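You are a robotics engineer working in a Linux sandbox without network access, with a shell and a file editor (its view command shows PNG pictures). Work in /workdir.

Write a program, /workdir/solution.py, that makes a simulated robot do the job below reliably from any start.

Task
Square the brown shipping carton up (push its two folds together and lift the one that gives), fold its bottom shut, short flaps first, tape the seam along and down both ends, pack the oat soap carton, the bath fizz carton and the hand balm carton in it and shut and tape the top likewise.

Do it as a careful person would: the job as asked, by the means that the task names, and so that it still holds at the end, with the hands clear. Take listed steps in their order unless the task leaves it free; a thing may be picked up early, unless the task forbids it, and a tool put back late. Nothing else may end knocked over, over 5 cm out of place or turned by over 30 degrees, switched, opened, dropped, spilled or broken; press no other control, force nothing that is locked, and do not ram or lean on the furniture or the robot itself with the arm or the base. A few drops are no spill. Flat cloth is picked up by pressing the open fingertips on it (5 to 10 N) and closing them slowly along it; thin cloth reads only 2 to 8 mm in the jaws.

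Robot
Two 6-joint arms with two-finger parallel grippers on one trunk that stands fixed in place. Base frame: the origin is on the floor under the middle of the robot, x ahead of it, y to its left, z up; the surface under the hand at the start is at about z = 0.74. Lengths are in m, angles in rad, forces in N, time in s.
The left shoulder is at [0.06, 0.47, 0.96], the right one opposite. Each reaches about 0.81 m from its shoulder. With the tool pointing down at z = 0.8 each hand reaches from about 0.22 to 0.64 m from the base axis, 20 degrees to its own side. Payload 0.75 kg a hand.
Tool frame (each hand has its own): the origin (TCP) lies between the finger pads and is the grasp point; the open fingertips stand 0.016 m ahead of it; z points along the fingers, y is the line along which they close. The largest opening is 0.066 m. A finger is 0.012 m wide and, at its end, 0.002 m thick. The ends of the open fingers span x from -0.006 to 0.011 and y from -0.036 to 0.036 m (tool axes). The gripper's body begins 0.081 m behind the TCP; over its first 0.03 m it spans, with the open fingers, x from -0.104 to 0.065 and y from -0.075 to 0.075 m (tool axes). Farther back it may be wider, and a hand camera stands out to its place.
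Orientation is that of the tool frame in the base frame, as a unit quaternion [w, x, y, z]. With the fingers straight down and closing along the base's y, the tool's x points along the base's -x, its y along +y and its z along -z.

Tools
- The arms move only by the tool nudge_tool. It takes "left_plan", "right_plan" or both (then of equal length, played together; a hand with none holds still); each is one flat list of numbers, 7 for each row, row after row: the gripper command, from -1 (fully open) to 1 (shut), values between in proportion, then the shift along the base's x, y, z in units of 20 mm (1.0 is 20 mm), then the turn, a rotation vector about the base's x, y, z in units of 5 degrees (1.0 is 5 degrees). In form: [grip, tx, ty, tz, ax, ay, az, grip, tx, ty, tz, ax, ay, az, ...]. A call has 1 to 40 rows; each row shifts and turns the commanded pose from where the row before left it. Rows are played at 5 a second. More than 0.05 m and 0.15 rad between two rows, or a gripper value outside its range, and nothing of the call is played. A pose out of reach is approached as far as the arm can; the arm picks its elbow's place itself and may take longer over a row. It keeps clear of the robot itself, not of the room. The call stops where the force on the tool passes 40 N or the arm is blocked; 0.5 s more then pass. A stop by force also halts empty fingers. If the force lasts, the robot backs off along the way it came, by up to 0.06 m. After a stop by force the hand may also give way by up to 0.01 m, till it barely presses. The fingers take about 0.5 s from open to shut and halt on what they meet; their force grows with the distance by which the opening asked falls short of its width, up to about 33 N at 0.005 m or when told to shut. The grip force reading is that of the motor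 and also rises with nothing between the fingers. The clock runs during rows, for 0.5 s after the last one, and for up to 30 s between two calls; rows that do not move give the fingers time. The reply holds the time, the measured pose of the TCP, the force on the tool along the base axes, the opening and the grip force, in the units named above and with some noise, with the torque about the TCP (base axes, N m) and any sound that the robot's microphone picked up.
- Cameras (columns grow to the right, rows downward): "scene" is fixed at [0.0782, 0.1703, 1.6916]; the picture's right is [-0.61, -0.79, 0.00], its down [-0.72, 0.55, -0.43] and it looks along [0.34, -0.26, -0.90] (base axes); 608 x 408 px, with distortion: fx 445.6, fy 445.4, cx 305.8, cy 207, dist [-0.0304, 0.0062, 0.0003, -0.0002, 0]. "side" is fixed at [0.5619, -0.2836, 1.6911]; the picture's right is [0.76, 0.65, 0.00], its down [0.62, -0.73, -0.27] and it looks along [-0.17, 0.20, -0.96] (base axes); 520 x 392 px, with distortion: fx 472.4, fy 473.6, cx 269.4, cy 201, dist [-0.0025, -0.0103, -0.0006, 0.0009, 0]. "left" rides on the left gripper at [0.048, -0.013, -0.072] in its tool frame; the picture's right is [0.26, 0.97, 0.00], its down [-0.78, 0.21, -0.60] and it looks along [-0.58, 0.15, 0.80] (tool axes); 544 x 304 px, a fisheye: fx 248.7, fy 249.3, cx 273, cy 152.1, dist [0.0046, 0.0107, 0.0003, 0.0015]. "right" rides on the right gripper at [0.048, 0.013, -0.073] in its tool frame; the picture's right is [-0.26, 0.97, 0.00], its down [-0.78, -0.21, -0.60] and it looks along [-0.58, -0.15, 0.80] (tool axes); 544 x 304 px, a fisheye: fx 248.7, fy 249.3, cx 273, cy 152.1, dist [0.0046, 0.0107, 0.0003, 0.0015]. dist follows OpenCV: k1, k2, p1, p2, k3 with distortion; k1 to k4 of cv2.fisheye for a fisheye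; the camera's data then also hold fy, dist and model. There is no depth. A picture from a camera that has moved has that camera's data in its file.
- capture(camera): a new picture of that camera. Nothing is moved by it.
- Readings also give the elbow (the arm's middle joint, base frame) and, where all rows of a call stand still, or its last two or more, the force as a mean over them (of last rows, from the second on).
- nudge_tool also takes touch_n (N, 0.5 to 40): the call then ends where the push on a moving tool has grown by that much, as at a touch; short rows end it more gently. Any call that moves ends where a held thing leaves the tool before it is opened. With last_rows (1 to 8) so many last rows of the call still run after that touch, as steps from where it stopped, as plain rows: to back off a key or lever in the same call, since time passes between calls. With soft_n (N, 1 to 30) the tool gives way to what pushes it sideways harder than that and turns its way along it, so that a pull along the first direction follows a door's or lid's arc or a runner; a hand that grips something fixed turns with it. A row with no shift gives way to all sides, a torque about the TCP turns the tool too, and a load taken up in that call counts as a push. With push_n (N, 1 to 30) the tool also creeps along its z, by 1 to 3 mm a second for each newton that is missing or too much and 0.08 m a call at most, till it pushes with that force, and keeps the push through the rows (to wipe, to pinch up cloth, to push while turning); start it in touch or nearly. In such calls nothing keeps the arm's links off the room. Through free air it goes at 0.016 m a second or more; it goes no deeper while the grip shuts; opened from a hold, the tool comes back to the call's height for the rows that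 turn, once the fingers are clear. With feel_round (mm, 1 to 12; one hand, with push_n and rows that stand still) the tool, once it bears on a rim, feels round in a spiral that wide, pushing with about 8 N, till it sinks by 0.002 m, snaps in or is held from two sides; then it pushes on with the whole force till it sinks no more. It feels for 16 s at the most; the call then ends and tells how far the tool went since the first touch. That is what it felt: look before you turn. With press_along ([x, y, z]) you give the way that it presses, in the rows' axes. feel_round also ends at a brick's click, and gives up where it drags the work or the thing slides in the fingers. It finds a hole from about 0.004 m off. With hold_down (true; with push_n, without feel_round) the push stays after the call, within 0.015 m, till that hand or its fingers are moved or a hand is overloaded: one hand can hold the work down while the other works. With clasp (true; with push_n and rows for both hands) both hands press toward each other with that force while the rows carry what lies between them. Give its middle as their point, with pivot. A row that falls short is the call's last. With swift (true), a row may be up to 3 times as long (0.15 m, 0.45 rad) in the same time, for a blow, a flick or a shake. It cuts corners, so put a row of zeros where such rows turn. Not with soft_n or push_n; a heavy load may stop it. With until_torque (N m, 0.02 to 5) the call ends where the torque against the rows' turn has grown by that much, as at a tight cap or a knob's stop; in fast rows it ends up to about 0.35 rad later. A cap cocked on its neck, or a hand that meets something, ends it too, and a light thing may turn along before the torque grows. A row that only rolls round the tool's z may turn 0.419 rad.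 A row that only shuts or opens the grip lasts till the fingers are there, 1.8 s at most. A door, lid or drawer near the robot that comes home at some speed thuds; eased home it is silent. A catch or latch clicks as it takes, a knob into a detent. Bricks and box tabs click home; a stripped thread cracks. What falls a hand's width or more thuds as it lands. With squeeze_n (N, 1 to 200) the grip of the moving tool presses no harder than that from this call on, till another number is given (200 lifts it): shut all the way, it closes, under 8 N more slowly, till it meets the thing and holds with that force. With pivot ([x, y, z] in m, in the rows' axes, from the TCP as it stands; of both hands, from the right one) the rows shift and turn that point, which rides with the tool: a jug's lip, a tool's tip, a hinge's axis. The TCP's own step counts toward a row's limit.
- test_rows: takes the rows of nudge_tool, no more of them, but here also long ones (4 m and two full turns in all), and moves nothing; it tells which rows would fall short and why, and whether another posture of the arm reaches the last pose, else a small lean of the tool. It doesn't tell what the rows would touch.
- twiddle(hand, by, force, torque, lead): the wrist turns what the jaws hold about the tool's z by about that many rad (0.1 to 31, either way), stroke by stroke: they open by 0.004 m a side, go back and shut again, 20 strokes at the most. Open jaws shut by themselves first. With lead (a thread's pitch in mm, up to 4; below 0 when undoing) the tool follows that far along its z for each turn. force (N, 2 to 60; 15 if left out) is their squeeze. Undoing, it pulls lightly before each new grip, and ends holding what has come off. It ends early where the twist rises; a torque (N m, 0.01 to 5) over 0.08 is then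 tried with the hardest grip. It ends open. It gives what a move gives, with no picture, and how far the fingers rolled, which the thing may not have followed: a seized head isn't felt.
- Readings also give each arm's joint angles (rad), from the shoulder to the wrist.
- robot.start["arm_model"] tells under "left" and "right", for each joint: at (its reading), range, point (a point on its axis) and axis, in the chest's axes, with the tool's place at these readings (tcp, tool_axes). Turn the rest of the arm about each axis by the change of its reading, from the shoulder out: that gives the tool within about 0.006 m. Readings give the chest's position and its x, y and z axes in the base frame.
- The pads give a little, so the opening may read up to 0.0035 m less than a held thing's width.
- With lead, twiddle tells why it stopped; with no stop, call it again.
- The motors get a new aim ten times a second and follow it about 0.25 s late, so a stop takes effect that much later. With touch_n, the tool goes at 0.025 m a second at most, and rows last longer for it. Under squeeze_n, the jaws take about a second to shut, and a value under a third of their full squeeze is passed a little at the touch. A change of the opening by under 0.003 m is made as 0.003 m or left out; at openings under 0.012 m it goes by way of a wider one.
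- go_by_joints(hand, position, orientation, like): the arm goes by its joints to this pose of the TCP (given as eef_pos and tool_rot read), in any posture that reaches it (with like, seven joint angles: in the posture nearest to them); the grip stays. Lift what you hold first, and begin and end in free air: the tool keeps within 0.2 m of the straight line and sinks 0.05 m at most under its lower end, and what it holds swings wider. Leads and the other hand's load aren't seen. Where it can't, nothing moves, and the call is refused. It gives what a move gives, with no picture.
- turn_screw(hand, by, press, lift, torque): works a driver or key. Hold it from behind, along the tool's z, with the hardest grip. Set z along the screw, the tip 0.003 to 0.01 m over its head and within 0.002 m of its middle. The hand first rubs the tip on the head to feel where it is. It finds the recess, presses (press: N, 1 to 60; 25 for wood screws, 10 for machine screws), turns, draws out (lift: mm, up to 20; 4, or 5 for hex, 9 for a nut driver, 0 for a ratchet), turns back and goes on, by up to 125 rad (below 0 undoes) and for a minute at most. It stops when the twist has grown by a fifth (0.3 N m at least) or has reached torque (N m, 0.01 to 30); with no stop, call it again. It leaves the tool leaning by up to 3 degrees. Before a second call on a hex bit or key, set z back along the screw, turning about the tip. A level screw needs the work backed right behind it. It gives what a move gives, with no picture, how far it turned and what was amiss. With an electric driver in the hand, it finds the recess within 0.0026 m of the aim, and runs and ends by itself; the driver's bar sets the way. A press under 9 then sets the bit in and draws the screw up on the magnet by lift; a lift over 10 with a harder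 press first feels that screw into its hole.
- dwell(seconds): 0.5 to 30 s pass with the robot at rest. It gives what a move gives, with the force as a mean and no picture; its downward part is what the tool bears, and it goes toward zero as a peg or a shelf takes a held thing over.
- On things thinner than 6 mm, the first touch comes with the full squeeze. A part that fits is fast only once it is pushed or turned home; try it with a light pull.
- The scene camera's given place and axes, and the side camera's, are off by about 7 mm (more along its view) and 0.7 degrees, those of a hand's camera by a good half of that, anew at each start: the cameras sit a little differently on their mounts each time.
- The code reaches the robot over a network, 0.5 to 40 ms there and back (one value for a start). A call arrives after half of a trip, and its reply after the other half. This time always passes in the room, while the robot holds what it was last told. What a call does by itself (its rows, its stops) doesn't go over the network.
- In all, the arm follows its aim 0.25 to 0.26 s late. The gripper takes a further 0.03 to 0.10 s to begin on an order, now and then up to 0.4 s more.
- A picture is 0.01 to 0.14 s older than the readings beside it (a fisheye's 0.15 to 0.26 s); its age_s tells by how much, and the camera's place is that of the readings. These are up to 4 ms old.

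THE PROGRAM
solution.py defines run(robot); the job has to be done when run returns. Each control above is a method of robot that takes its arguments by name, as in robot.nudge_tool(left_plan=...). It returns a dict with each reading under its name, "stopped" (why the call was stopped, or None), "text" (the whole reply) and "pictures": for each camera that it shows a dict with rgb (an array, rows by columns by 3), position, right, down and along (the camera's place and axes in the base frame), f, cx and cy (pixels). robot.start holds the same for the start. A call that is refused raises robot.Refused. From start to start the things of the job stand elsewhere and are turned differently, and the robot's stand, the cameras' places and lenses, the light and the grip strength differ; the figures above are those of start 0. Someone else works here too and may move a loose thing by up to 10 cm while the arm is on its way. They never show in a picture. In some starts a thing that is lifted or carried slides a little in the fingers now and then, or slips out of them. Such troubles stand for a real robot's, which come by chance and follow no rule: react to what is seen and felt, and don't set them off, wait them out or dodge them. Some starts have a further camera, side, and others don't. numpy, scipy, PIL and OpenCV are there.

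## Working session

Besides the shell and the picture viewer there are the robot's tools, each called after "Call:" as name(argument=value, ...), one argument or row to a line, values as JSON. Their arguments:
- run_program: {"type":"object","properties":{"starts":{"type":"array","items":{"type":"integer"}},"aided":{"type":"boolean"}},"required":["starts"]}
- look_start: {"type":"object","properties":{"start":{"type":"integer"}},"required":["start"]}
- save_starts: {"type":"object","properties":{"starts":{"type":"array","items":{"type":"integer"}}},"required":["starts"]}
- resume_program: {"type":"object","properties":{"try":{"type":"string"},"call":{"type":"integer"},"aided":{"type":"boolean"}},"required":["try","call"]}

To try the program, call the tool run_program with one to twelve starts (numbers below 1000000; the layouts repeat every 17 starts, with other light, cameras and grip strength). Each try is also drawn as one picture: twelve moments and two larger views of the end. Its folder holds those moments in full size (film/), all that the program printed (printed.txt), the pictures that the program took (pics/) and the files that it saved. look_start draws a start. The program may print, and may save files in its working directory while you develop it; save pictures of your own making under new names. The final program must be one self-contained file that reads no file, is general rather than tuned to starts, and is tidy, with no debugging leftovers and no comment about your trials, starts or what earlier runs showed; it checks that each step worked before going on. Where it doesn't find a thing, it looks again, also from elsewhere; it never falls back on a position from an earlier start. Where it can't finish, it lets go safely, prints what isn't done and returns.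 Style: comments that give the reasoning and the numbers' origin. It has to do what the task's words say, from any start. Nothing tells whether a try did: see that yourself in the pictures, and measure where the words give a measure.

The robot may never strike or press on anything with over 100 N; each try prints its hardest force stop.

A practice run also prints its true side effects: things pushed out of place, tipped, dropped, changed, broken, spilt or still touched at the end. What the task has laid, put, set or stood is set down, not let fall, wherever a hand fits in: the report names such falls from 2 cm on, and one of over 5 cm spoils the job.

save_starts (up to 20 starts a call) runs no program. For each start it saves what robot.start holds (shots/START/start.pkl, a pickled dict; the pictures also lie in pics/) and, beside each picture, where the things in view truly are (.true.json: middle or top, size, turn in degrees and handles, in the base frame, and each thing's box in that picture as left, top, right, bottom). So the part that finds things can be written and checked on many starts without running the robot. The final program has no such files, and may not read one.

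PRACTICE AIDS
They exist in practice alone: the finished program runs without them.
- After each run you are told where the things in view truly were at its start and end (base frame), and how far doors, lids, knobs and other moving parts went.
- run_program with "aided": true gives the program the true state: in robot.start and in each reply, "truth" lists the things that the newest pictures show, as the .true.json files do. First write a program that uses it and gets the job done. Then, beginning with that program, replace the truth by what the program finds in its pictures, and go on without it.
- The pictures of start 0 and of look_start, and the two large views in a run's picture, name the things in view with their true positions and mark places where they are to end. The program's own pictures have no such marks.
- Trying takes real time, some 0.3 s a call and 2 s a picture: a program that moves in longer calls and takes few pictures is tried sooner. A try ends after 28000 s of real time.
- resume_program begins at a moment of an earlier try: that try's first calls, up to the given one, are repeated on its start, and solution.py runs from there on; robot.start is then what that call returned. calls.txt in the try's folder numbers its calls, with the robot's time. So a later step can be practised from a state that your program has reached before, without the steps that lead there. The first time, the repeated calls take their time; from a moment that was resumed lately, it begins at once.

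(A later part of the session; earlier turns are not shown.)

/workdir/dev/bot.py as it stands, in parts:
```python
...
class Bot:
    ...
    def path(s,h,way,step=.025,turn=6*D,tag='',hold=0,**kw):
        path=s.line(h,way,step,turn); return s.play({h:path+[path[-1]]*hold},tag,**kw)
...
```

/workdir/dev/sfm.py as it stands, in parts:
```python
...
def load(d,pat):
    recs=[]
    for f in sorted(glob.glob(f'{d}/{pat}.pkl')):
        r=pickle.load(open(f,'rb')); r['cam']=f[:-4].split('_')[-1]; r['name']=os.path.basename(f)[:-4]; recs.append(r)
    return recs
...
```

View /workdir/v/m.png

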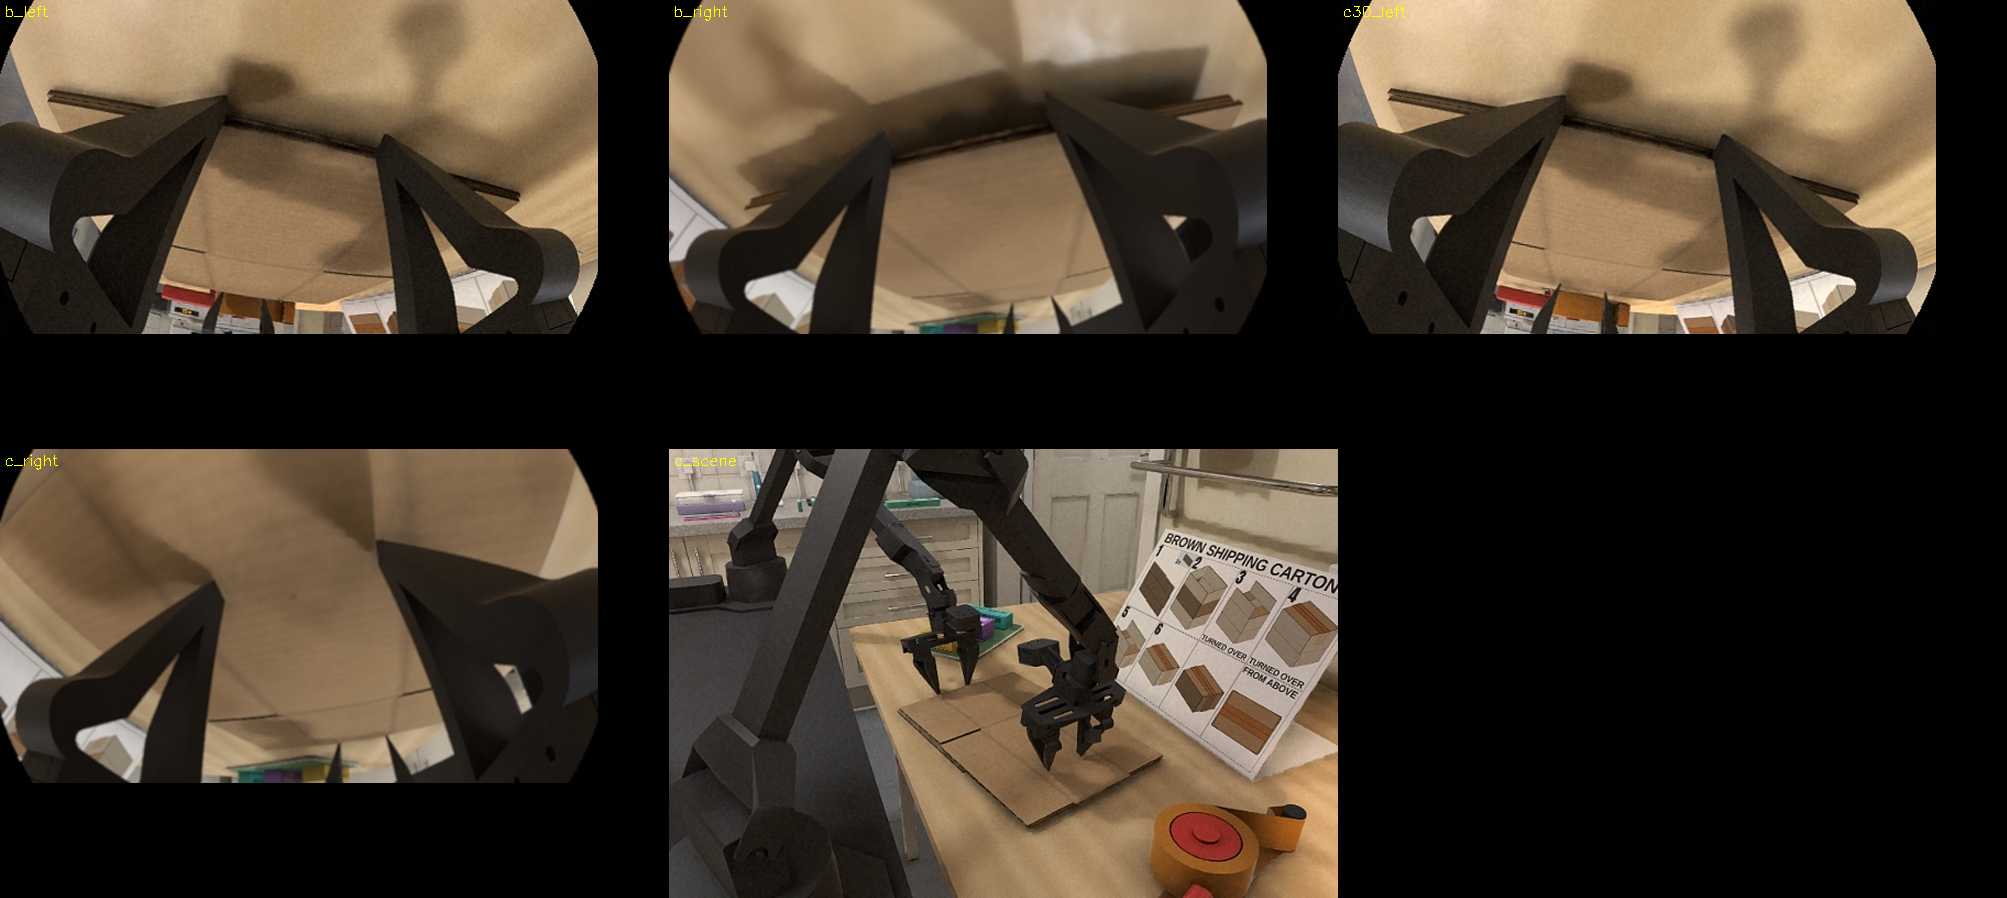

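```bash
cd /workdir; ls; ls dev runs; cat solution.py
```

```text
dev
mont.py
pics
runs
shots
solution.py
start0
t0.py
t1.py
v
dev:
__pycache__
bot.py
cal.py
cal8.npy
calT8.npy
chk.py
drv.py
edge.py
fitm.py
fitm2.py
kin.py
sfm.py
tcal.py
tg.py

runs:
002_start0
003_start0
004_start8
005_start8
006_start8
007_start8
import sys; sys.path.insert(0,'/workdir/dev')
from bot import *
def run(robot):
    b=Bot(robot,np.load('/workdir/dev/calT8.npy'),'/workdir/runs/006_start8/mark_fold.pk')
    c=b.truth['C']; yaw=c['yaw']*D; o=A([*c['centre'][:2],.74]); eu=Rz(yaw)@X; ev=Rz(yaw)@Y
    P=lambda u,v,z:o+u*eu+v*ev+z*Z
    RL=tilt(yaw,20*D); RR=tilt(yaw+np.pi,15*D)
    L=lambda u,z:(tip(P(u,0,z),RL),RL,-.8); Rr=lambda u,z:(tip(P(u,0,z),RR),RR,-.8)
    b.go('right',*Rr(.24,.003),step=.004,hold=2); b.snap('left','a'); b.snap('right','a')
    b.go('right',*Rr(.22,.003),step=.004,hold=2); b.snap('left','a2')
    b.go('right',*Rr(.22,.02),step=.004,hold=2); b.snap('left','b'); b.snap('right','b')
    for f in (20,25,30):
        b.play({'right':[(*b.cmd['right'],-.8)]*20},push_n=f,press_along=[float(a) for a in -eu],hold_down=True)
        b.snap('left',f'c{f}')
    b.snap('right','c'); b.snap('scene','c')
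```

```bash
cd /workdir; cat dev/bot.py; cat dev/kin.py; cat mont.py
```

```text
from cal import *
import pickle,os
np.set_printoptions(precision=4,suppress=True,linewidth=160)
def tilt(az,t,spin=0): return Rz(az)@Ry(-t)@DOWN@Rz(spin)
def tip(p,R): return A(p,float)-.016*R[:,2]
def G(w): return 1-2*w/.066
def look_pose(h,eye,target,up=.35,xhint=-X):
    c,M=MOUNT[h]; d=unit(M[:,2]*np.cos(up)-M[:,1]*np.sin(up))
    R=frame_zx(A(target)-A(eye),xhint)@frame_zx(d,X).T
    return A(eye)-R@c,R
class Bot:
    def __init__(s,robot,x=None,resume=None):
        s.robot=robot; s.logf=open('log.txt','a'); s.truth={}; s.n=0; s.verbose=True
        x=np.zeros(30) if x is None else x; s.x={'left':x[:15],'right':x[15:]}
        s.take(robot.start)
        s.raw={h:(A(s.r[h+'_eef_pos']),R_of(s.r[h+'_tool_rot'])) for h in SIDES}
        s.cmd={h:(s.p[h].copy(),s.R[h].copy()) for h in SIDES}
        s.bias={h:np.zeros(6) for h in SIDES}
        s.grip={h:G(min(s.w[h],.066)) for h in SIDES}; s.mem={}
        if resume: s.__dict__.update(pickle.load(open(resume,'rb'))); s.take(robot.start)
    def mark(s,name):
        s.log(f'MARK {name} call {s.n}')
        pickle.dump({k:getattr(s,k) for k in ('raw','cmd','bias','grip','n','truth','mem','x')},open(f'mark_{name}.pk','wb'))
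    def log(s,*a): print(*a,file=s.logf); s.logf.flush()
    def take(s,r):
        s.fresh=set()
        for t in r.get('truth') or []: k=t['name'].replace('brown shipping carton','C').strip(); s.truth[k]=t; s.fresh.add(k)
        if 'left_eef_pos' not in r: return
        s.r=r; s.t=r['time']; s.p={}; s.R={}
        s.F={h:A(r.get(h+'_mean force',r[h+'_wrist_force'])) for h in SIDES}; s.w={h:r[h+'_width'] for h in SIDES}
        s.q={h:np.delete(A(r[h+'_joint angles']),2) for h in SIDES}
        for h in SIDES:
            p,s.R[h]=true_pose(h,s.q[h],A(r[h+'_eef_pos']),R_of(r[h+'_tool_rot']),s.x[h][:6]); s.p[h]=p+s.x[h][12:]
    def state(s,h):
        p,R=s.cmd[h]
        f=lambda v,n:'['+' '.join(f'{a:.{n}f}' for a in v)+']'
        return f"{h[0]}{f(s.p[h],3)} e{f((s.p[h]-p)*1e3,0)}{f(logR(s.R[h]@R.T)/D,0)} F{f(s.F[h],0)} w{s.w[h]*1e3:.0f}"
    def qraw(s,h,p,R,flip=None):
        q,m=ik(h,A(p,float)-s.x[h][12:],R,s.q[h][4]<0 if flip is None else flip); return q-s.x[h][:6],m
    def toraw(s,h,p,R):
        q,m=s.qraw(h,p+s.bias[h][:3],rv(s.bias[h][3:])@R)
        if m<0 or (q<LO).any() or (q>HI).any(): s.bad=(h,round(m,3),q.round(2))
        return fk(h,q)
    def play(s,paths,tag='',**kw):
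        n=len(next(iter(paths.values())))
        for i in range(0,n,40):
            part={h:v[i:i+40] for h,v in paths.items()}; plan={}; raws={}; s.bad=None
            for h,v in part.items():
                raws[h]=[s.raw[h]]+[s.toraw(h,p,R) for p,R,g in v]; rows=[]
                for (p,R),(pp,RR),w in zip(raws[h],raws[h][1:],v): rows+=[float(np.clip(w[2],-1,1)),*map(float,(pp-p)/.02),*map(float,logR(RR@R.T)/(5*D))]
                plan[h+'_plan']=rows
            if s.bad: s.log('LIMIT',s.bad)
            r=s.robot.nudge_tool(**plan,**kw); s.n+=1
            s.take(r); why=r['stopped'] or ''
            for h,v in part.items():
                s.cmd[h]=(v[-1][0].copy(),v[-1][1].copy()); s.grip[h]=v[-1][2]; s.raw[h]=raws[h][-1]
                if why or 'push_n' in kw or 'soft_n' in kw:
                    s.cmd[h]=(s.p[h].copy(),s.R[h].copy()); s.raw[h]=(A(r[h+'_eef_pos']),R_of(r[h+'_tool_rot'])); s.bias[h]=np.zeros(6)
            extra=[l for l in r['text'].split('\n') if not l.startswith(('left_','right_','chest','time','left joints','right joints','stop'))]
            s.log(f'#{s.n} {tag} t{s.t:.0f}',' | '.join(s.state(h) for h in part),why[11:80].replace('the force on the tool','F'),*extra)
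            if why: return r
        return r
    def line(s,h,way,step=.025,turn=6*D,n=None):
        out=[]; p,R=s.cmd[h]; g=s.grip[h]
        for w in way:
            pp=p if w[0] is None else A(w[0],float); RR=R if w[1] is None else w[1]; g=w[2] if len(w)>2 and w[2] is not None else g
            v=logR(RR@R.T); k=n or max(1,int(np.ceil(max(np.linalg.norm(pp-p)/step,np.linalg.norm(v)/turn))))
            out+=[(p+(pp-p)*j/k,rv(v*j/k)@R,g) for j in range(1,k+1)]; p,R=pp,RR
        return out
    def path(s,h,way,step=.025,turn=6*D,tag='',hold=0,**kw):
        path=s.line(h,way,step,turn); return s.play({h:path+[path[-1]]*hold},tag,**kw)
    def go(s,h,p=None,R=None,g=None,**kw): return s.path(h,[(p,R,g)],**kw)
    def go2(s,L,Rr,step=.025,turn=6*D,tag='',hold=0,**kw):
        n=max(len(s.line('left',[L],step,turn)),len(s.line('right',[Rr],step,turn)))
        P={'left':s.line('left',[L],n=n),'right':s.line('right',[Rr],n=n)}
        return s.play({h:v+[v[-1]]*hold for h,v in P.items()},tag,**kw)
    def trim(s,*hs,n=2,tol=.0012):
        for _ in range(n):
            e={h:np.r_[s.cmd[h][0]-s.p[h],logR(s.cmd[h][1]@s.R[h].T)] for h in hs}
            todo=[h for h in hs if np.linalg.norm(e[h][:3])>tol or np.linalg.norm(e[h][3:])>.012]
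            if not todo: break
            for h in todo: s.bias[h]+=e[h]
            s.play({h:[(*s.cmd[h],s.grip[h])]*3 for h in todo},'trim')
    def joints(s,h,p,R,tag='',flip=False):
        q,m=s.qraw(h,p,R,flip); pr,Rr=fk(h,q)
        if m<0: s.log('LIMIT J',m)
        s.n+=1; r=s.robot.go_by_joints(hand=h,position=[float(x) for x in pr],orientation=quat_of(Rr),like=[float(x) for x in np.insert(q,2,0)])
        s.take(r); s.cmd[h]=(A(p,float),R.copy()); s.raw[h]=(pr,Rr); s.bias[h]=np.zeros(6); s.log(f'#{s.n} J {tag} t{s.t:.0f}',s.state(h),r['stopped'] or '')
        return r
    def dwell(s,t):
        s.take(s.robot.dwell(seconds=t)); s.n+=1
    def snap(s,cam,name=None):
        r=s.robot.capture(camera=cam); s.n+=1; s.take(r); raw=pic=r['pictures'][cam]
        if cam in SIDES: pic=fixed(pic,*cam_pose(cam,s.q[cam],pic,s.x[cam])[:2])
        rec=dict(pic=pic,raw={k:v for k,v in raw.items() if k!='rgb'},truth=r.get('truth'),p=dict(s.p),R=dict(s.R),q=dict(s.q),w=dict(s.w),F=dict(s.F),x=dict(s.x))
        name=name or f'{s.n:03d}'
        pickle.dump(rec,open(f'{name}_{cam}.pkl','wb'))
        s.log(f'#{s.n} snap {cam} {name}',s.carton() if s.verbose else '')
        return pic
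    def carton(s):
        o=[]
        for k,t in sorted(s.truth.items()):
            if k not in s.fresh: continue
            if k=='C' or 'gun' in k: o.append(f"{k[-3:]}{t['centre']} y{t['yaw']:.0f} t{t['tilt']:.0f}")
            elif k.startswith('C ') and 'now' in t: o.append(k.split()[1][:1]+k.split()[2][0].upper()+f"{t['now']:.0f}")
        return ' '.join(o)
import numpy as np
from scipy.spatial.transform import Rotation as Rot
A=np.array
def unit(v):
    v=np.asarray(v,float); return v/np.linalg.norm(v)
def rv(v): return Rot.from_rotvec(np.asarray(v,float)).as_matrix()
def logR(R): return Rot.from_matrix(R).as_rotvec()
def Rz(a): c,s=np.cos(a),np.sin(a); return A([[c,-s,0],[s,c,0],[0,0,1.]])
def Ry(a): c,s=np.cos(a),np.sin(a); return A([[c,0,s],[0,1.,0],[-s,0,c]])
def Rx(a): c,s=np.cos(a),np.sin(a); return A([[1.,0,0],[0,c,-s],[0,s,c]])
def R_of(q): return Rot.from_quat([q[1],q[2],q[3],q[0]]).as_matrix()
def quat_of(R):
    q=Rot.from_matrix(R).as_quat(); return [float(q[3]),float(q[0]),float(q[1]),float(q[2])]
D=np.pi/180
X,Y,Z=np.eye(3)
def frame_zx(z,x):
    z=unit(z); x=np.asarray(x,float); x=unit(x-z*(x@z)); return np.column_stack([x,np.cross(z,x),z])
def frame_zy(z,y):
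    z=unit(z); y=np.asarray(y,float); y=unit(y-z*(y@z)); return np.column_stack([np.cross(y,z),y,z])
DOWN=frame_zx(-Z,-X)
SH={'left':A([.06,.47,.96]),'right':A([.06,-.47,.96])}
SG={'left':-1,'right':1}
LO=A([-3.054,-1.815,0.035,-3.054,-1.8326,-3.054]); HI=A([3.054,1.2217,3.1067,3.054,2.199,3.054])
UP=np.hypot(.3,.0595); UA=np.arctan2(.0595,.3)
def fk(side,q,full=False):
    s=SG[side]
    R1=Rz(s*q[0])@Ry(q[1]); e=SH[side]+R1@A([.0595,0,.3])
    R2=R1@Ry(q[2]); w=e+R2[:,2]*.3
    R3=R2@Rz(s*q[3]); R4=R3@Ry(q[4]); R=R4@Rz(s*q[5]); p=w+R[:,2]*.2
    if full: return p,R,e,w,R1,R2,R3,R4
    return p,R
def ik(side,p,R,flip=False):
    """returns q (6), reach margin"""
    s=SG[side]; w=p-.2*R[:,2]-SH[side]
    a=np.arctan2(w[1],w[0]); r=np.hypot(w[0],w[1]); d=np.hypot(r,w[2])
    c=(d*d-UP*UP-.09)/(2*UP*.3)
    g=np.arccos(np.clip(c,-1,1))
    q2=g+UA
    q1=np.arctan2(r,w[2])-np.arctan2(.3*np.sin(g),UP+.3*np.cos(g))-UA
    M=(Rz(a)@Ry(q1+q2)).T@R
    b=np.arccos(np.clip(M[2,2],-1,1)); a4=np.arctan2(M[1,2],M[0,2]); a6=np.arctan2(M[2,1],-M[2,0])
    if flip:
        b=-b; a4=(a4+2*np.pi)%(2*np.pi)-np.pi; a6=(a6+2*np.pi)%(2*np.pi)-np.pi
    return A([s*a,q1,q2,s*a4,b,s*a6]),UP+.3-d
def margin(side,p,R,flip=False):
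    q,m=ik(side,p,R,flip)
    return m,np.minimum(q-LO,HI-q).min(),q
def jac(side,q):
    p,R,e,w,R1,R2,R3,R4=fk(side,q,True); s=SG[side]
    ax=[s*Z,R1[:,1],R1[:,1],s*R2[:,2],R3[:,1],s*R[:,2]]; pt=[SH[side],SH[side],e,e,w,w]
    return np.vstack([A([np.cross(a,p-o) for a,o in zip(ax,pt)]).T,A(ax).T])
CAM={'left':(A([.048,-.013,-.072]),A([[.26,.97,0],[-.78,.21,-.6],[-.58,.15,.8]]).T),
     'right':(A([.048,.013,-.073]),A([[-.26,.97,0],[-.78,-.21,-.6],[-.58,-.15,.8]]).T)}
def project(pic,P):
    P=np.asarray(P,float); sh=P.shape[:-1]; P=P.reshape(-1,3)-pic['position']
    x,y,z=P@pic['right'],P@pic['down'],P@pic['along']; k=pic['dist']
    if pic['model']=='fisheye':
        r=np.hypot(x,y)+1e-12; t=np.arctan2(r,z); t2=t*t
        td=t*(1+t2*(k[0]+t2*(k[1]+t2*(k[2]+t2*k[3])))); u,v=x/r*td,y/r*td
    else:
        z=np.maximum(z,1e-3); x,y=x/z,y/z; r2=np.minimum(x*x+y*y,2.); g=1+r2*(k[0]+r2*(k[1]+r2*k[4]))
        u=x*g+2*k[2]*x*y+k[3]*(r2+2*x*x); v=y*g+k[2]*(r2+2*y*y)+2*k[3]*x*y
    return np.stack([pic['f']*u+pic['cx'],pic['fy']*v+pic['cy']],-1).reshape(sh+(2,))
def rays(pic,uv):
    uv=np.asarray(uv,float); sh=uv.shape[:-1]; uv=uv.reshape(-1,2)
    u,v=(uv[:,0]-pic['cx'])/pic['f'],(uv[:,1]-pic['cy'])/pic['fy']; k=pic['dist']
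    if pic['model']=='fisheye':
        td=np.hypot(u,v)+1e-12; t=td.copy()
        for _ in range(8):
            t2=t*t; t=td/(1+t2*(k[0]+t2*(k[1]+t2*(k[2]+t2*k[3]))))
        x,y,z=u/td*np.sin(t),v/td*np.sin(t),np.cos(t)
    else:
        x,y=u.copy(),v.copy()
        for _ in range(8):
            r2=x*x+y*y; g=1+r2*(k[0]+r2*(k[1]+r2*k[4]))
            x,y=(u-2*k[2]*x*y-k[3]*(r2+2*x*x))/g,(v-k[2]*(r2+2*y*y)-2*k[3]*x*y)/g
        z=np.ones_like(x)
    d=np.outer(x,pic['right'])+np.outer(y,pic['down'])+np.outer(z,pic['along'])
    return (d/np.linalg.norm(d,axis=1,keepdims=True)).reshape(sh+(3,))
def on_plane(pic,uv,z):
    d=rays(pic,uv); return pic['position']+d*((z-pic['position'][2])/d[...,2])[...,None]
def loadpic(path):
    import json,cv2
    p=json.load(open(path[:-4]+'.json'))
    for k in ['position','right','down','along','dist']: p[k]=A(p[k])
    p['rgb']=cv2.imread(path)[...,::-1].copy(); return p
import sys,glob,pickle,cv2,numpy as np,os
# usage: mont.py run pattern [cols] [scale] ; run = number or 'last'
def rundir(r):
    if r=='last': return sorted(glob.glob('/workdir/runs/*'),key=lambda d:int(os.path.basename(d).split('_')[0]))[-1]
    return glob.glob(f'/workdir/runs/{int(r):03d}_*')[0]
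if __name__=='__main__':
    d=rundir(sys.argv[1]); fs=[]
    for pat in sys.argv[2].split(','): fs+=sorted(glob.glob(f'{d}/{pat}.pkl'),key=os.path.getmtime)
    cols=int(sys.argv[3]) if len(sys.argv)>3 else 3; sc=float(sys.argv[4]) if len(sys.argv)>4 else 1
    crop=[int(x) for x in sys.argv[5].split(',')] if len(sys.argv)>5 else None
    ims=[]
    for f in fs:
        im=pickle.load(open(f,'rb'))['pic']['rgb'][...,::-1]
        if crop: im=im[crop[1]:crop[3],crop[0]:crop[2]]
        im=cv2.resize(im,None,fx=sc,fy=sc,interpolation=cv2.INTER_CUBIC if sc>1 else cv2.INTER_AREA)
        cv2.putText(im,os.path.basename(f)[:-4],(4,16),0,.5,(0,255,255),1); ims.append(im)
    H=max(i.shape[0] for i in ims);W=max(i.shape[1] for i in ims)
    ims=[cv2.copyMakeBorder(i,0,H-i.shape[0],0,W-i.shape[1],0) for i in ims]
    while len(ims)%cols: ims.append(np.zeros_like(ims[0]))
    cv2.imwrite('/workdir/v/m.png',np.vstack([np.hstack(ims[i:i+cols]) for i in range(0,len(ims),cols)]))
```

View /workdir/start0/pics/000_scene.png

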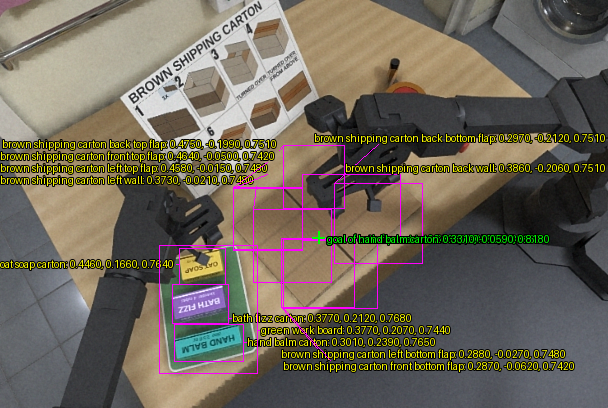

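```bash
cd /workdir; cat runs/006_start8/log.txt | cut -c1-230; echo; cat runs/007_start8/log.txt | cut -c1-230; python -c "
import json
for t in json.load(open('shots/8/pics/000_scene.true.json')) if False else []: print(t)
"; ls shots/8 shots/8/pics
```

```text
#1  t4 l[0.303 0.298 1.052] e[3 -2 2][-0 -0 0] F[2 -1 0] w66 | r[0.301 -0.450 1.055] e[1 -0 5][1 0 -0] F[2 0 2] w66 
#2 snap side a C[0.401, -0.083, 0.742] y-76 t0 bB0 bW178 rB-0 rT-0 rW2 gun[0.464, -0.5, 0.769] y25 t0
#3  t8 l[0.365 0.054 0.836] e[-3 6 1][0 1 -0] F[-2 1 1] w59 | r[0.464 -0.362 0.838] e[-6 -3 3][-0 2 0] F[-3 -0 -0] w59 
#4  t10 l[0.367 0.049 0.772] e[-1 1 5][-1 1 -1] F[0 -1 1] w59 | r[0.468 -0.360 0.774] e[-2 -1 6][0 2 0] F[1 0 1] w59 
#5 trim t11 l[0.369 0.051 0.766] e[1 2 -1][0 0 0] F[0 0 0] w59 | r[0.470 -0.360 0.767] e[1 -1 -1][0 -0 -0] F[1 -0 1] w59 
#6 trim t12 l[0.368 0.049 0.765] e[-0 1 -2][0 -0 0] F[-1 1 1] w59 | r[0.468 -0.358 0.766] e[-2 0 -2][0 0 0] F[-1 0 0] w59 
#7  t14 l[0.367 0.050 0.757] e[0 0 0][0 0 0] F[0 0 2] w59 row 5 (left hand): F changed by as much as was as
#8  t16 r[0.469 -0.359 0.756] e[0 0 0][0 0 0] F[-1 -0 -0] w59 row 7 (right hand): F changed by as much as was a
0.0021583184896138974 0.0009065455746126716
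#9  t18 l[0.372 0.039 0.762] e[1 2 3][-0 0 0] F[-2 2 1] w59 | r[0.468 -0.356 0.757] e[-0 -5 -2][-0 0 -1] F[1 -2 2] w59 
#10 trim t19 l[0.370 0.036 0.759] e[-1 -1 -0][-0 -0 -0] F[-1 2 1] w59 | r[0.465 -0.347 0.757] e[-3 4 -1][-0 0 0] F[-0 0 -1] w59 
#11 trim t20 r[0.466 -0.349 0.757] e[-2 2 -1][0 0 0] F[-0 -0 -1] w59 
#12 snap left b C[0.401, -0.083, 0.742] y-76 t0 bB0 bT0 bW178 fB0 lB0 lT0 lW2 rB-0 rT-0 rW2 gun[0.464, -0.5, 0.769] y25 t0
#13 snap right b C[0.401, -0.083, 0.742] y-76 t0 bB0 bT0 bW178 fB0 lB0 lT0 lW2 rB-0 rT-0 rW2 gun[0.464, -0.5, 0.769] y25 t0
MARK fold call 13
#14  t21 l[0.371 0.036 0.759] e[-1 -1 -0][-0 -0 -0] F[-1 1 1] w59 | r[0.466 -0.347 0.757] e[-1 0 -1][-0 0 0] F[1 -0 -1] w59 
#15 snap scene d0 C[0.401, -0.083, 0.742] y-76 t0 bB0 bT0 bW178 fB0 lB0 lT0 lW2 rB-0 rT-0 rW2 gun[0.464, -0.5, 0.769] y25 t0
#16  t23 l[0.370 0.036 0.759] e[-1 -1 -0][-0 -0 -0] F[-1 1 1] w59 | r[0.465 -0.343 0.757] e[-1 -0 -1][-0 0 0] F[1 -0 -1] w59 
#17 snap scene d1 C[0.401, -0.083, 0.742] y-76 t0 bB0 bT0 bW178 fB0 lB0 lT0 lW2 rB-0 rT-0 rW2 gun[0.464, -0.5, 0.769] y25 t0
#18  t24 l[0.371 0.036 0.759] e[-1 -1 -0][-0 -0 -0] F[-0 1 1] w59 | r[0.465 -0.340 0.757] e[0 -1 -1][-0 0 0] F[2 -1 -1] w59 
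#19 snap scene d2 C[0.401, -0.08, 0.742] y-76 t0 bB0 bT0 bW178 fB0 lB0 lT0 lW2 rB-0 rT-0 rW2 gun[0.464, -0.5, 0.769] y25 t0
#20  t25 l[0.371 0.036 0.759] e[-1 -1 -0][-0 -0 -0] F[-1 1 1] w59 | r[0.464 -0.336 0.757] e[0 -1 -1][-0 -0 0] F[2 -1 -1] w59 
#21 snap scene d3 C[0.401, -0.076, 0.742] y-77 t0 bB0 bT0 bW178 fB0 lB0 lT0 lW2 rB-0 rT-0 rW2 gun[0.464, -0.5, 0.769] y25 t0
#22  t26 l[0.371 0.036 0.759] e[-1 -1 -1][-0 -0 -0] F[-1 2 1] w59 | r[0.464 -0.334 0.757] e[1 -3 -1][-0 0 0] F[2 -1 -1] w59 
#23 snap scene d4 C[0.4, -0.075, 0.742] y-77 t0 bB0 bT0 bW178 fB0 fT0 lB0 lT0 lW2 rB-0 rT-0 rW2
#24  t27 r[0.464 -0.334 0.763] e[2 -7 -5][-0 0 -1] F[2 -3 -2] w59 
#25 snap scene e5 C[0.402, -0.074, 0.744] y-77 t1 bB0 bT0 bW178 fB0 fT0 lB0 lT0 lW2 rB-0 rT-0 rW2
#26  t28 r[0.464 -0.333 0.775] e[3 -8 -5][-0 0 -1] F[2 -4 -3] w59 
#27 snap scene e10 C[0.402, -0.073, 0.748] y-77 t3 bB0 bT0 bW178 fB0 fT0 lB0 lT0 lW2 rB-0 rT-0 rW2
#28  t30 r[0.462 -0.332 0.796] e[2 -12 -7][-0 0 -1] F[1 -4 -2] w59 
#29 snap scene e20 C[0.402, -0.073, 0.754] y-77 t6 bB0 bT0 bW178 fB0 fT0 lB0 lT0 lW2 rB-0 rT-0 rW2
#30  t31 r[0.463 -0.322 0.839] e[8 -24 -6][-1 -0 -1] F[2 -8 -0] w59 
#31 snap scene e40 C[0.403, -0.069, 0.766] y-77 t13 bB0 bT0 bW178 fB0 fT0 lB0 lT0 lW2 rB-0 rT-0 rW2
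#32  t33 r[0.468 -0.311 0.871] e[22 -48 -4][-2 -1 -1] F[3 -17 3] w59 
#33 snap scene e60 C[0.405, -0.065, 0.775] y-76 t18 bB0 bT0 bW178 fB0 fT0 lB0 lT0 lW2 rB-0 rT-0 rW2
#34  t34 r[0.472 -0.306 0.879] e[0 0 0][0 0 0] F[1 0 -0] w59 row 5 (right hand): the arm was blocked (hand on something outside); 
#35 snap scene e80 C[0.407, -0.062, 0.778] y-75 t19 bB0 bT0 bW178 fB0 fT0 lB0 lT0 lW2 rB-0 rT-0 rW2
#36  t38 r[0.426 -0.190 0.892] e[-1 -4 -1][-0 -1 -0] F[-3 -0 -1] w59 
#37 snap scene e95 C[0.408, -0.069, 0.742] y-76 t0 bB0 bT0 bW178 fB0 fT0 lB0 lT0 lW2 rB-0 rT-0 rW2
#38  t42 r[0.452 -0.281 0.909] e[2 1 -6][-1 1 -0] F[3 1 -2] w59 
#39 snap scene f C[0.408, -0.069, 0.742] y-76 t0 bB0 bT0 bW178 fB0 fT0 lB0 lT0 lW2 rB-0 rT-0 rW2
#41 snap scene g C[0.408, -0.069, 0.742] y-76 t0 bB0 bT0 bW178 fB0 fT0 lB0 lT0 lW2 rB-0 rT-0 rW2

#14  t23 r[0.465 -0.332 0.757] e[5 -12 -1][-0 -0 -0] F[2 -4 -1] w59 
#15 snap left a C[0.404, -0.071, 0.742] y-77 t0 bB0 bT0 bW178 fB0 fT0 lB0 lT0 lW2 rB-0 rT-0 rW2
#16 snap right a C[0.404, -0.071, 0.742] y-77 t0 bB0 bT0 bW178 fB0 fT0 lB0 lT0 lW2 rB-0 rT-0 rW2
#17  t25 r[0.466 -0.331 0.757] e[10 -30 -1][-1 -1 -1] F[1 -11 4] w59 
#18 snap left a2 C[0.405, -0.07, 0.742] y-77 t0 bB0 bT0 bW178 fB0 fT0 lB0 lT0 lW2 rB-0 rT-0 rW2
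#19  t27 r[0.464 -0.330 0.768] e[9 -30 -7][-1 -0 -1] F[2 -10 -2] w59 
#20 snap left b C[0.405, -0.07, 0.745] y-77 t2 bB0 bT0 bW178 fB0 fT0 lB0 lT0 lW2 rB-0 rT-0 rW2
#21 snap right b C[0.405, -0.07, 0.745] y-77 t2 bB0 bT0 bW178 fB0 fT0 lB0 lT0 lW2 rB-0 rT-0 rW2
#22  t32 r[0.468 -0.328 0.770] e[0 0 0][0 0 0] F[3 -18 -1] w59 
#23 snap left c20 C[0.406, -0.067, 0.746] y-77 t2 bB0 bT0 bW178 fB0 fT0 lB0 lT0 lW2 rB-0 rT-0 rW2
#24  t33 r[0.469 -0.327 0.770] e[0 0 0][0 0 0] F[4 -21 -0] w59 row 3 (right hand): the arm was blocked (hand on something outside); 
#25 snap left c25 C[0.406, -0.067, 0.742] y-77 t0 bB0 bT0 bW178 fB-0 fT0 lB0 lT0 lW2 rB-0 rT-0 rW2
#26  t37 r[0.447 -0.251 0.772] e[0 0 0][0 0 0] F[-1 -1 1] w59 
#27 snap left c30 C[0.406, -0.067, 0.742] y-77 t0 bB0 bT0 bW178 fB-0 fT0 lB0 lT0 lW2 rB-0 rT-0 rW2
#28 snap right c C[0.406, -0.067, 0.742] y-77 t0 bB0 bT0 bW178 fB-0 fT0 lB0 lT0 lW2 rB-0 rT-0 rW2
#29 snap scene c C[0.406, -0.067, 0.742] y-77 t0 bB0 bT0 bW178 fB-0 fT0 lB0 lT0 lW2 rB-0 rT-0 rW2
shots/8:
pics
start.pkl

shots/8/pics:
000_left.json
000_left.png
000_left.true.json
000_right.json
000_right.png
000_right.true.json
000_scene.json
000_scene.png
000_scene.true.json
000_side.json
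000_side.png
000_side.true.json
```

```bash
cd /workdir; python -c "
import json
for t in json.load(open('shots/8/pics/000_side.true.json')): print(json.dumps(t))
" 2>&1 | cut -c1-600; ls v
```

```text
"time_s"
"things"
all_scene0.png
all_scene1.png
all_side0.png
all_side1.png
m.png
s0_left.png
s0_right.png
s0_scene.png
s0_side.png
```

```bash
cd /workdir; python -c "
import json
for t in json.load(open('shots/8/pics/000_side.true.json'))['things']: print(json.dumps(t))
" 2>&1 | cut -c1-700; ls runs/005_start8 | head -100 | tr '\n' ' '
```

```text
{"name": "brown shipping carton", "centre": [0.401, -0.083, 0.742], "size": [0.22, 0.101, 0.004], "yaw": -76.0, "tilt": 0, "foot_top_z": [0.74, 0.743]}
{"name": "oat soap carton", "centre": [0.41, 0.243, 0.764], "size": [0.086, 0.052, 0.032], "yaw": -52.0, "tilt": 0, "foot_top_z": [0.748, 0.78], "box": [96, 105, 144, 136]}
{"name": "brown shipping carton inside", "top": [0.358, -0.094, 0.818], "size": [0.208, 0.138], "yaw": -76.0}
{"name": "bath fizz carton", "centre": [0.484, 0.281, 0.768], "size": [0.104, 0.048, 0.04], "yaw": -52.0, "tilt": 0, "foot_top_z": [0.748, 0.788], "box": [103, 69, 158, 99]}
{"name": "hand balm carton", "centre": [0.545, 0.334, 0.765], "size": [0.128, 0.038, 0.034], "yaw": -52.0, "tilt": 0, "foot_top_z": [0.748, 0.782], "box": [99, 38, 164, 62]}
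{"name": "green work board", "centre": [0.48, 0.284, 0.744], "size": [0.18, 0.24, 0.008], "yaw": -52.0, "tilt": 0, "foot_top_z": [0.74, 0.748], "box": [84, 39, 177, 144]}
{"name": "brown shipping carton left bottom flap", "centre": [0.31, -0.069, 0.748], "handles": [[0.287, -0.1, 0.749]], "moves": "turns", "axis": [0.24, -0.97, 0.03], "pivot": [0.347, -0.06, 0.748], "now": 0.0, "shut_open": [90.0, 0.0], "box": [167, 222, 247, 287]}
{"name": "brown shipping carton front bottom flap", "centre": [0.315, -0.104, 0.742], "handles": [[0.277, -0.077, 0.742]], "moves": "turns", "axis": [-0.24, 0.97, 0.0], "pivot": [0.352, -0.095, 0.742], "now": 0.0, "shut_open": [90.0, 0.0], "box": [195, 254, 260, 304]}
{"name": "brown shipping carton left wall", "centre": [0.392, -0.049, 0.748], "moves": "turns", "axis": [-0.97, -0.24, 0.0], "pivot": [0.411, -0.122, 0.749], "now": 2.0, "shut_open": [90.0, 0.0], "box": [181, 183, 269, 252]}
{"name": "brown shipping carton left top flap", "centre": [0.475, -0.028, 0.748], "handles": [[0.504, -0.021, 0.748]], "moves": "turns", "axis": [-0.24, 0.97, -0.03], "pivot": [0.438, -0.038, 0.748], "now": 0.0, "shut_open": [90.0, 0.0], "box": [210, 148, 283, 209]}
{"name": "brown shipping carton back bottom flap", "centre": [0.351, -0.25, 0.751], "handles": [[0.331, -0.292, 0.751]], "moves": "turns", "axis": [0.24, -0.97, 0.0], "pivot": [0.388, -0.241, 0.751], "now": 0.0, "shut_open": [90.0, 0.0], "box": [233, 255, 351, 338]}
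{"name": "brown shipping carton front top flap", "centre": [0.487, -0.062, 0.742], "handles": [[0.516, -0.054, 0.742]], "moves": "turns", "axis": [0.24, -0.97, 0.0], "pivot": [0.45, -0.071, 0.742], "now": 0.0, "shut_open": [90.0, 0.0], "box": [220, 147, 286, 209]}
{"name": "brown shipping carton back wall", "centre": [0.437, -0.228, 0.751], "moves": "turns", "axis": [-0.97, -0.24, 0.0], "pivot": [0.464, -0.335, 0.749], "now": 178.0, "shut_open": [90.0, 0.0], "box": [247, 207, 373, 302]}
{"name": "brown shipping carton right bottom flap", "centre": [0.363, -0.283, 0.744], "handles": [[0.329, -0.267, 0.744]], "moves": "turns", "axis": [-0.24, 0.97, -0.03], "pivot": [0.4, -0.274, 0.744], "now": -0.0, "shut_open": [90.0, 0.0]}
{"name": "brown shipping carton right wall", "centre": [0.446, -0.263, 0.744], "moves": "turns", "axis": [-0.97, -0.24, 0.0], "pivot": [0.427, -0.19, 0.743], "now": 2.0, "shut_open": [90.0, 0.0]}
{"name": "brown shipping carton back top flap", "centre": [0.523, -0.207, 0.751], "handles": [[0.552, -0.2, 0.751]], "moves": "turns", "axis": [-0.24, 0.97, 0.0], "pivot": [0.486, -0.216, 0.751], "now": 0.0, "shut_open": [90.0, 0.0], "box": [271, 175, 386, 253]}
a_scene.pkl a_side.pkl ba.pk calls.txt film film.png gleft12_scene.pkl gleft18_scene.pkl gleft24_scene.pkl gleft30_scene.pkl gleft6_scene.pkl gright12_scene.pkl gright18_scene.pkl gright24_scene.pkl gright30_scene.pkl gright6_scene.pkl k00_left.pkl k00_right.pkl k01_left.pkl k01_right.pkl k02_left.pkl k02_right.pkl k03_left.pkl k03_right.pkl k04_left.pkl k04_right.pkl k05_left.pkl k05_right.pkl k06_left.pkl k06_right.pkl k07_left.pkl k07_right.pkl k08_left.pkl k08_right.pkl k09_left.pkl k09_right.pkl k10_left.pkl k10_right.pkl k11_left.pkl k11_right.pkl k12_left.pkl k12_right.pkl k13_left.pkl k13_right.pkl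 k14_left.pkl k14_right.pkl k15_left.pkl k15_right.pkl k16_left.pkl k16_right.pkl k17_left.pkl k17_right.pkl k18_left.pkl k18_right.pkl k19_left.pkl k19_right.pkl k20_left.pkl k20_right.pkl k21_left.pkl k21_right.pkl k22_left.pkl k22_right.pkl k23_left.pkl k23_right.pkl k24_left.pkl k24_right.pkl k25_left.pkl k25_right.pkl k26_left.pkl k26_right.pkl k27_left.pkl k27_right.pkl k28_left.pkl k28_right.pkl k29_left.pkl k29_right.pkl log.txt pics printed.txt solution.py 
```

```bash
cd /workdir; cat > /tmp/leaf.py <<'E'
import sys; sys.path.insert(0,'/workdir/dev')
from kin import *
import pickle,cv2,glob
# rectify leaflet from best views
import json
best=[]
for s in range(17):
    st=pickle.load(open(f'shots/{s}/start.pkl','rb'))
    for cam,pic in st['pictures'].items():
        if cam in('scene','side','left','right'): best.append((s,cam))
fs=sorted(glob.glob('runs/005_start8/k*_right.pkl'))
ims=[pickle.load(open(f,'rb'))['pic']['rgb'][...,::-1] for f in fs[:12]]
ims=[cv2.resize(i,None,fx=.6,fy=.6,interpolation=cv2.INTER_AREA) for i in ims]
cv2.imwrite('v/m.png',np.vstack([np.hstack(ims[i:i+3]) for i in range(0,12,3)]))
E
python /tmp/leaf.py
```

```text
(no output)
```

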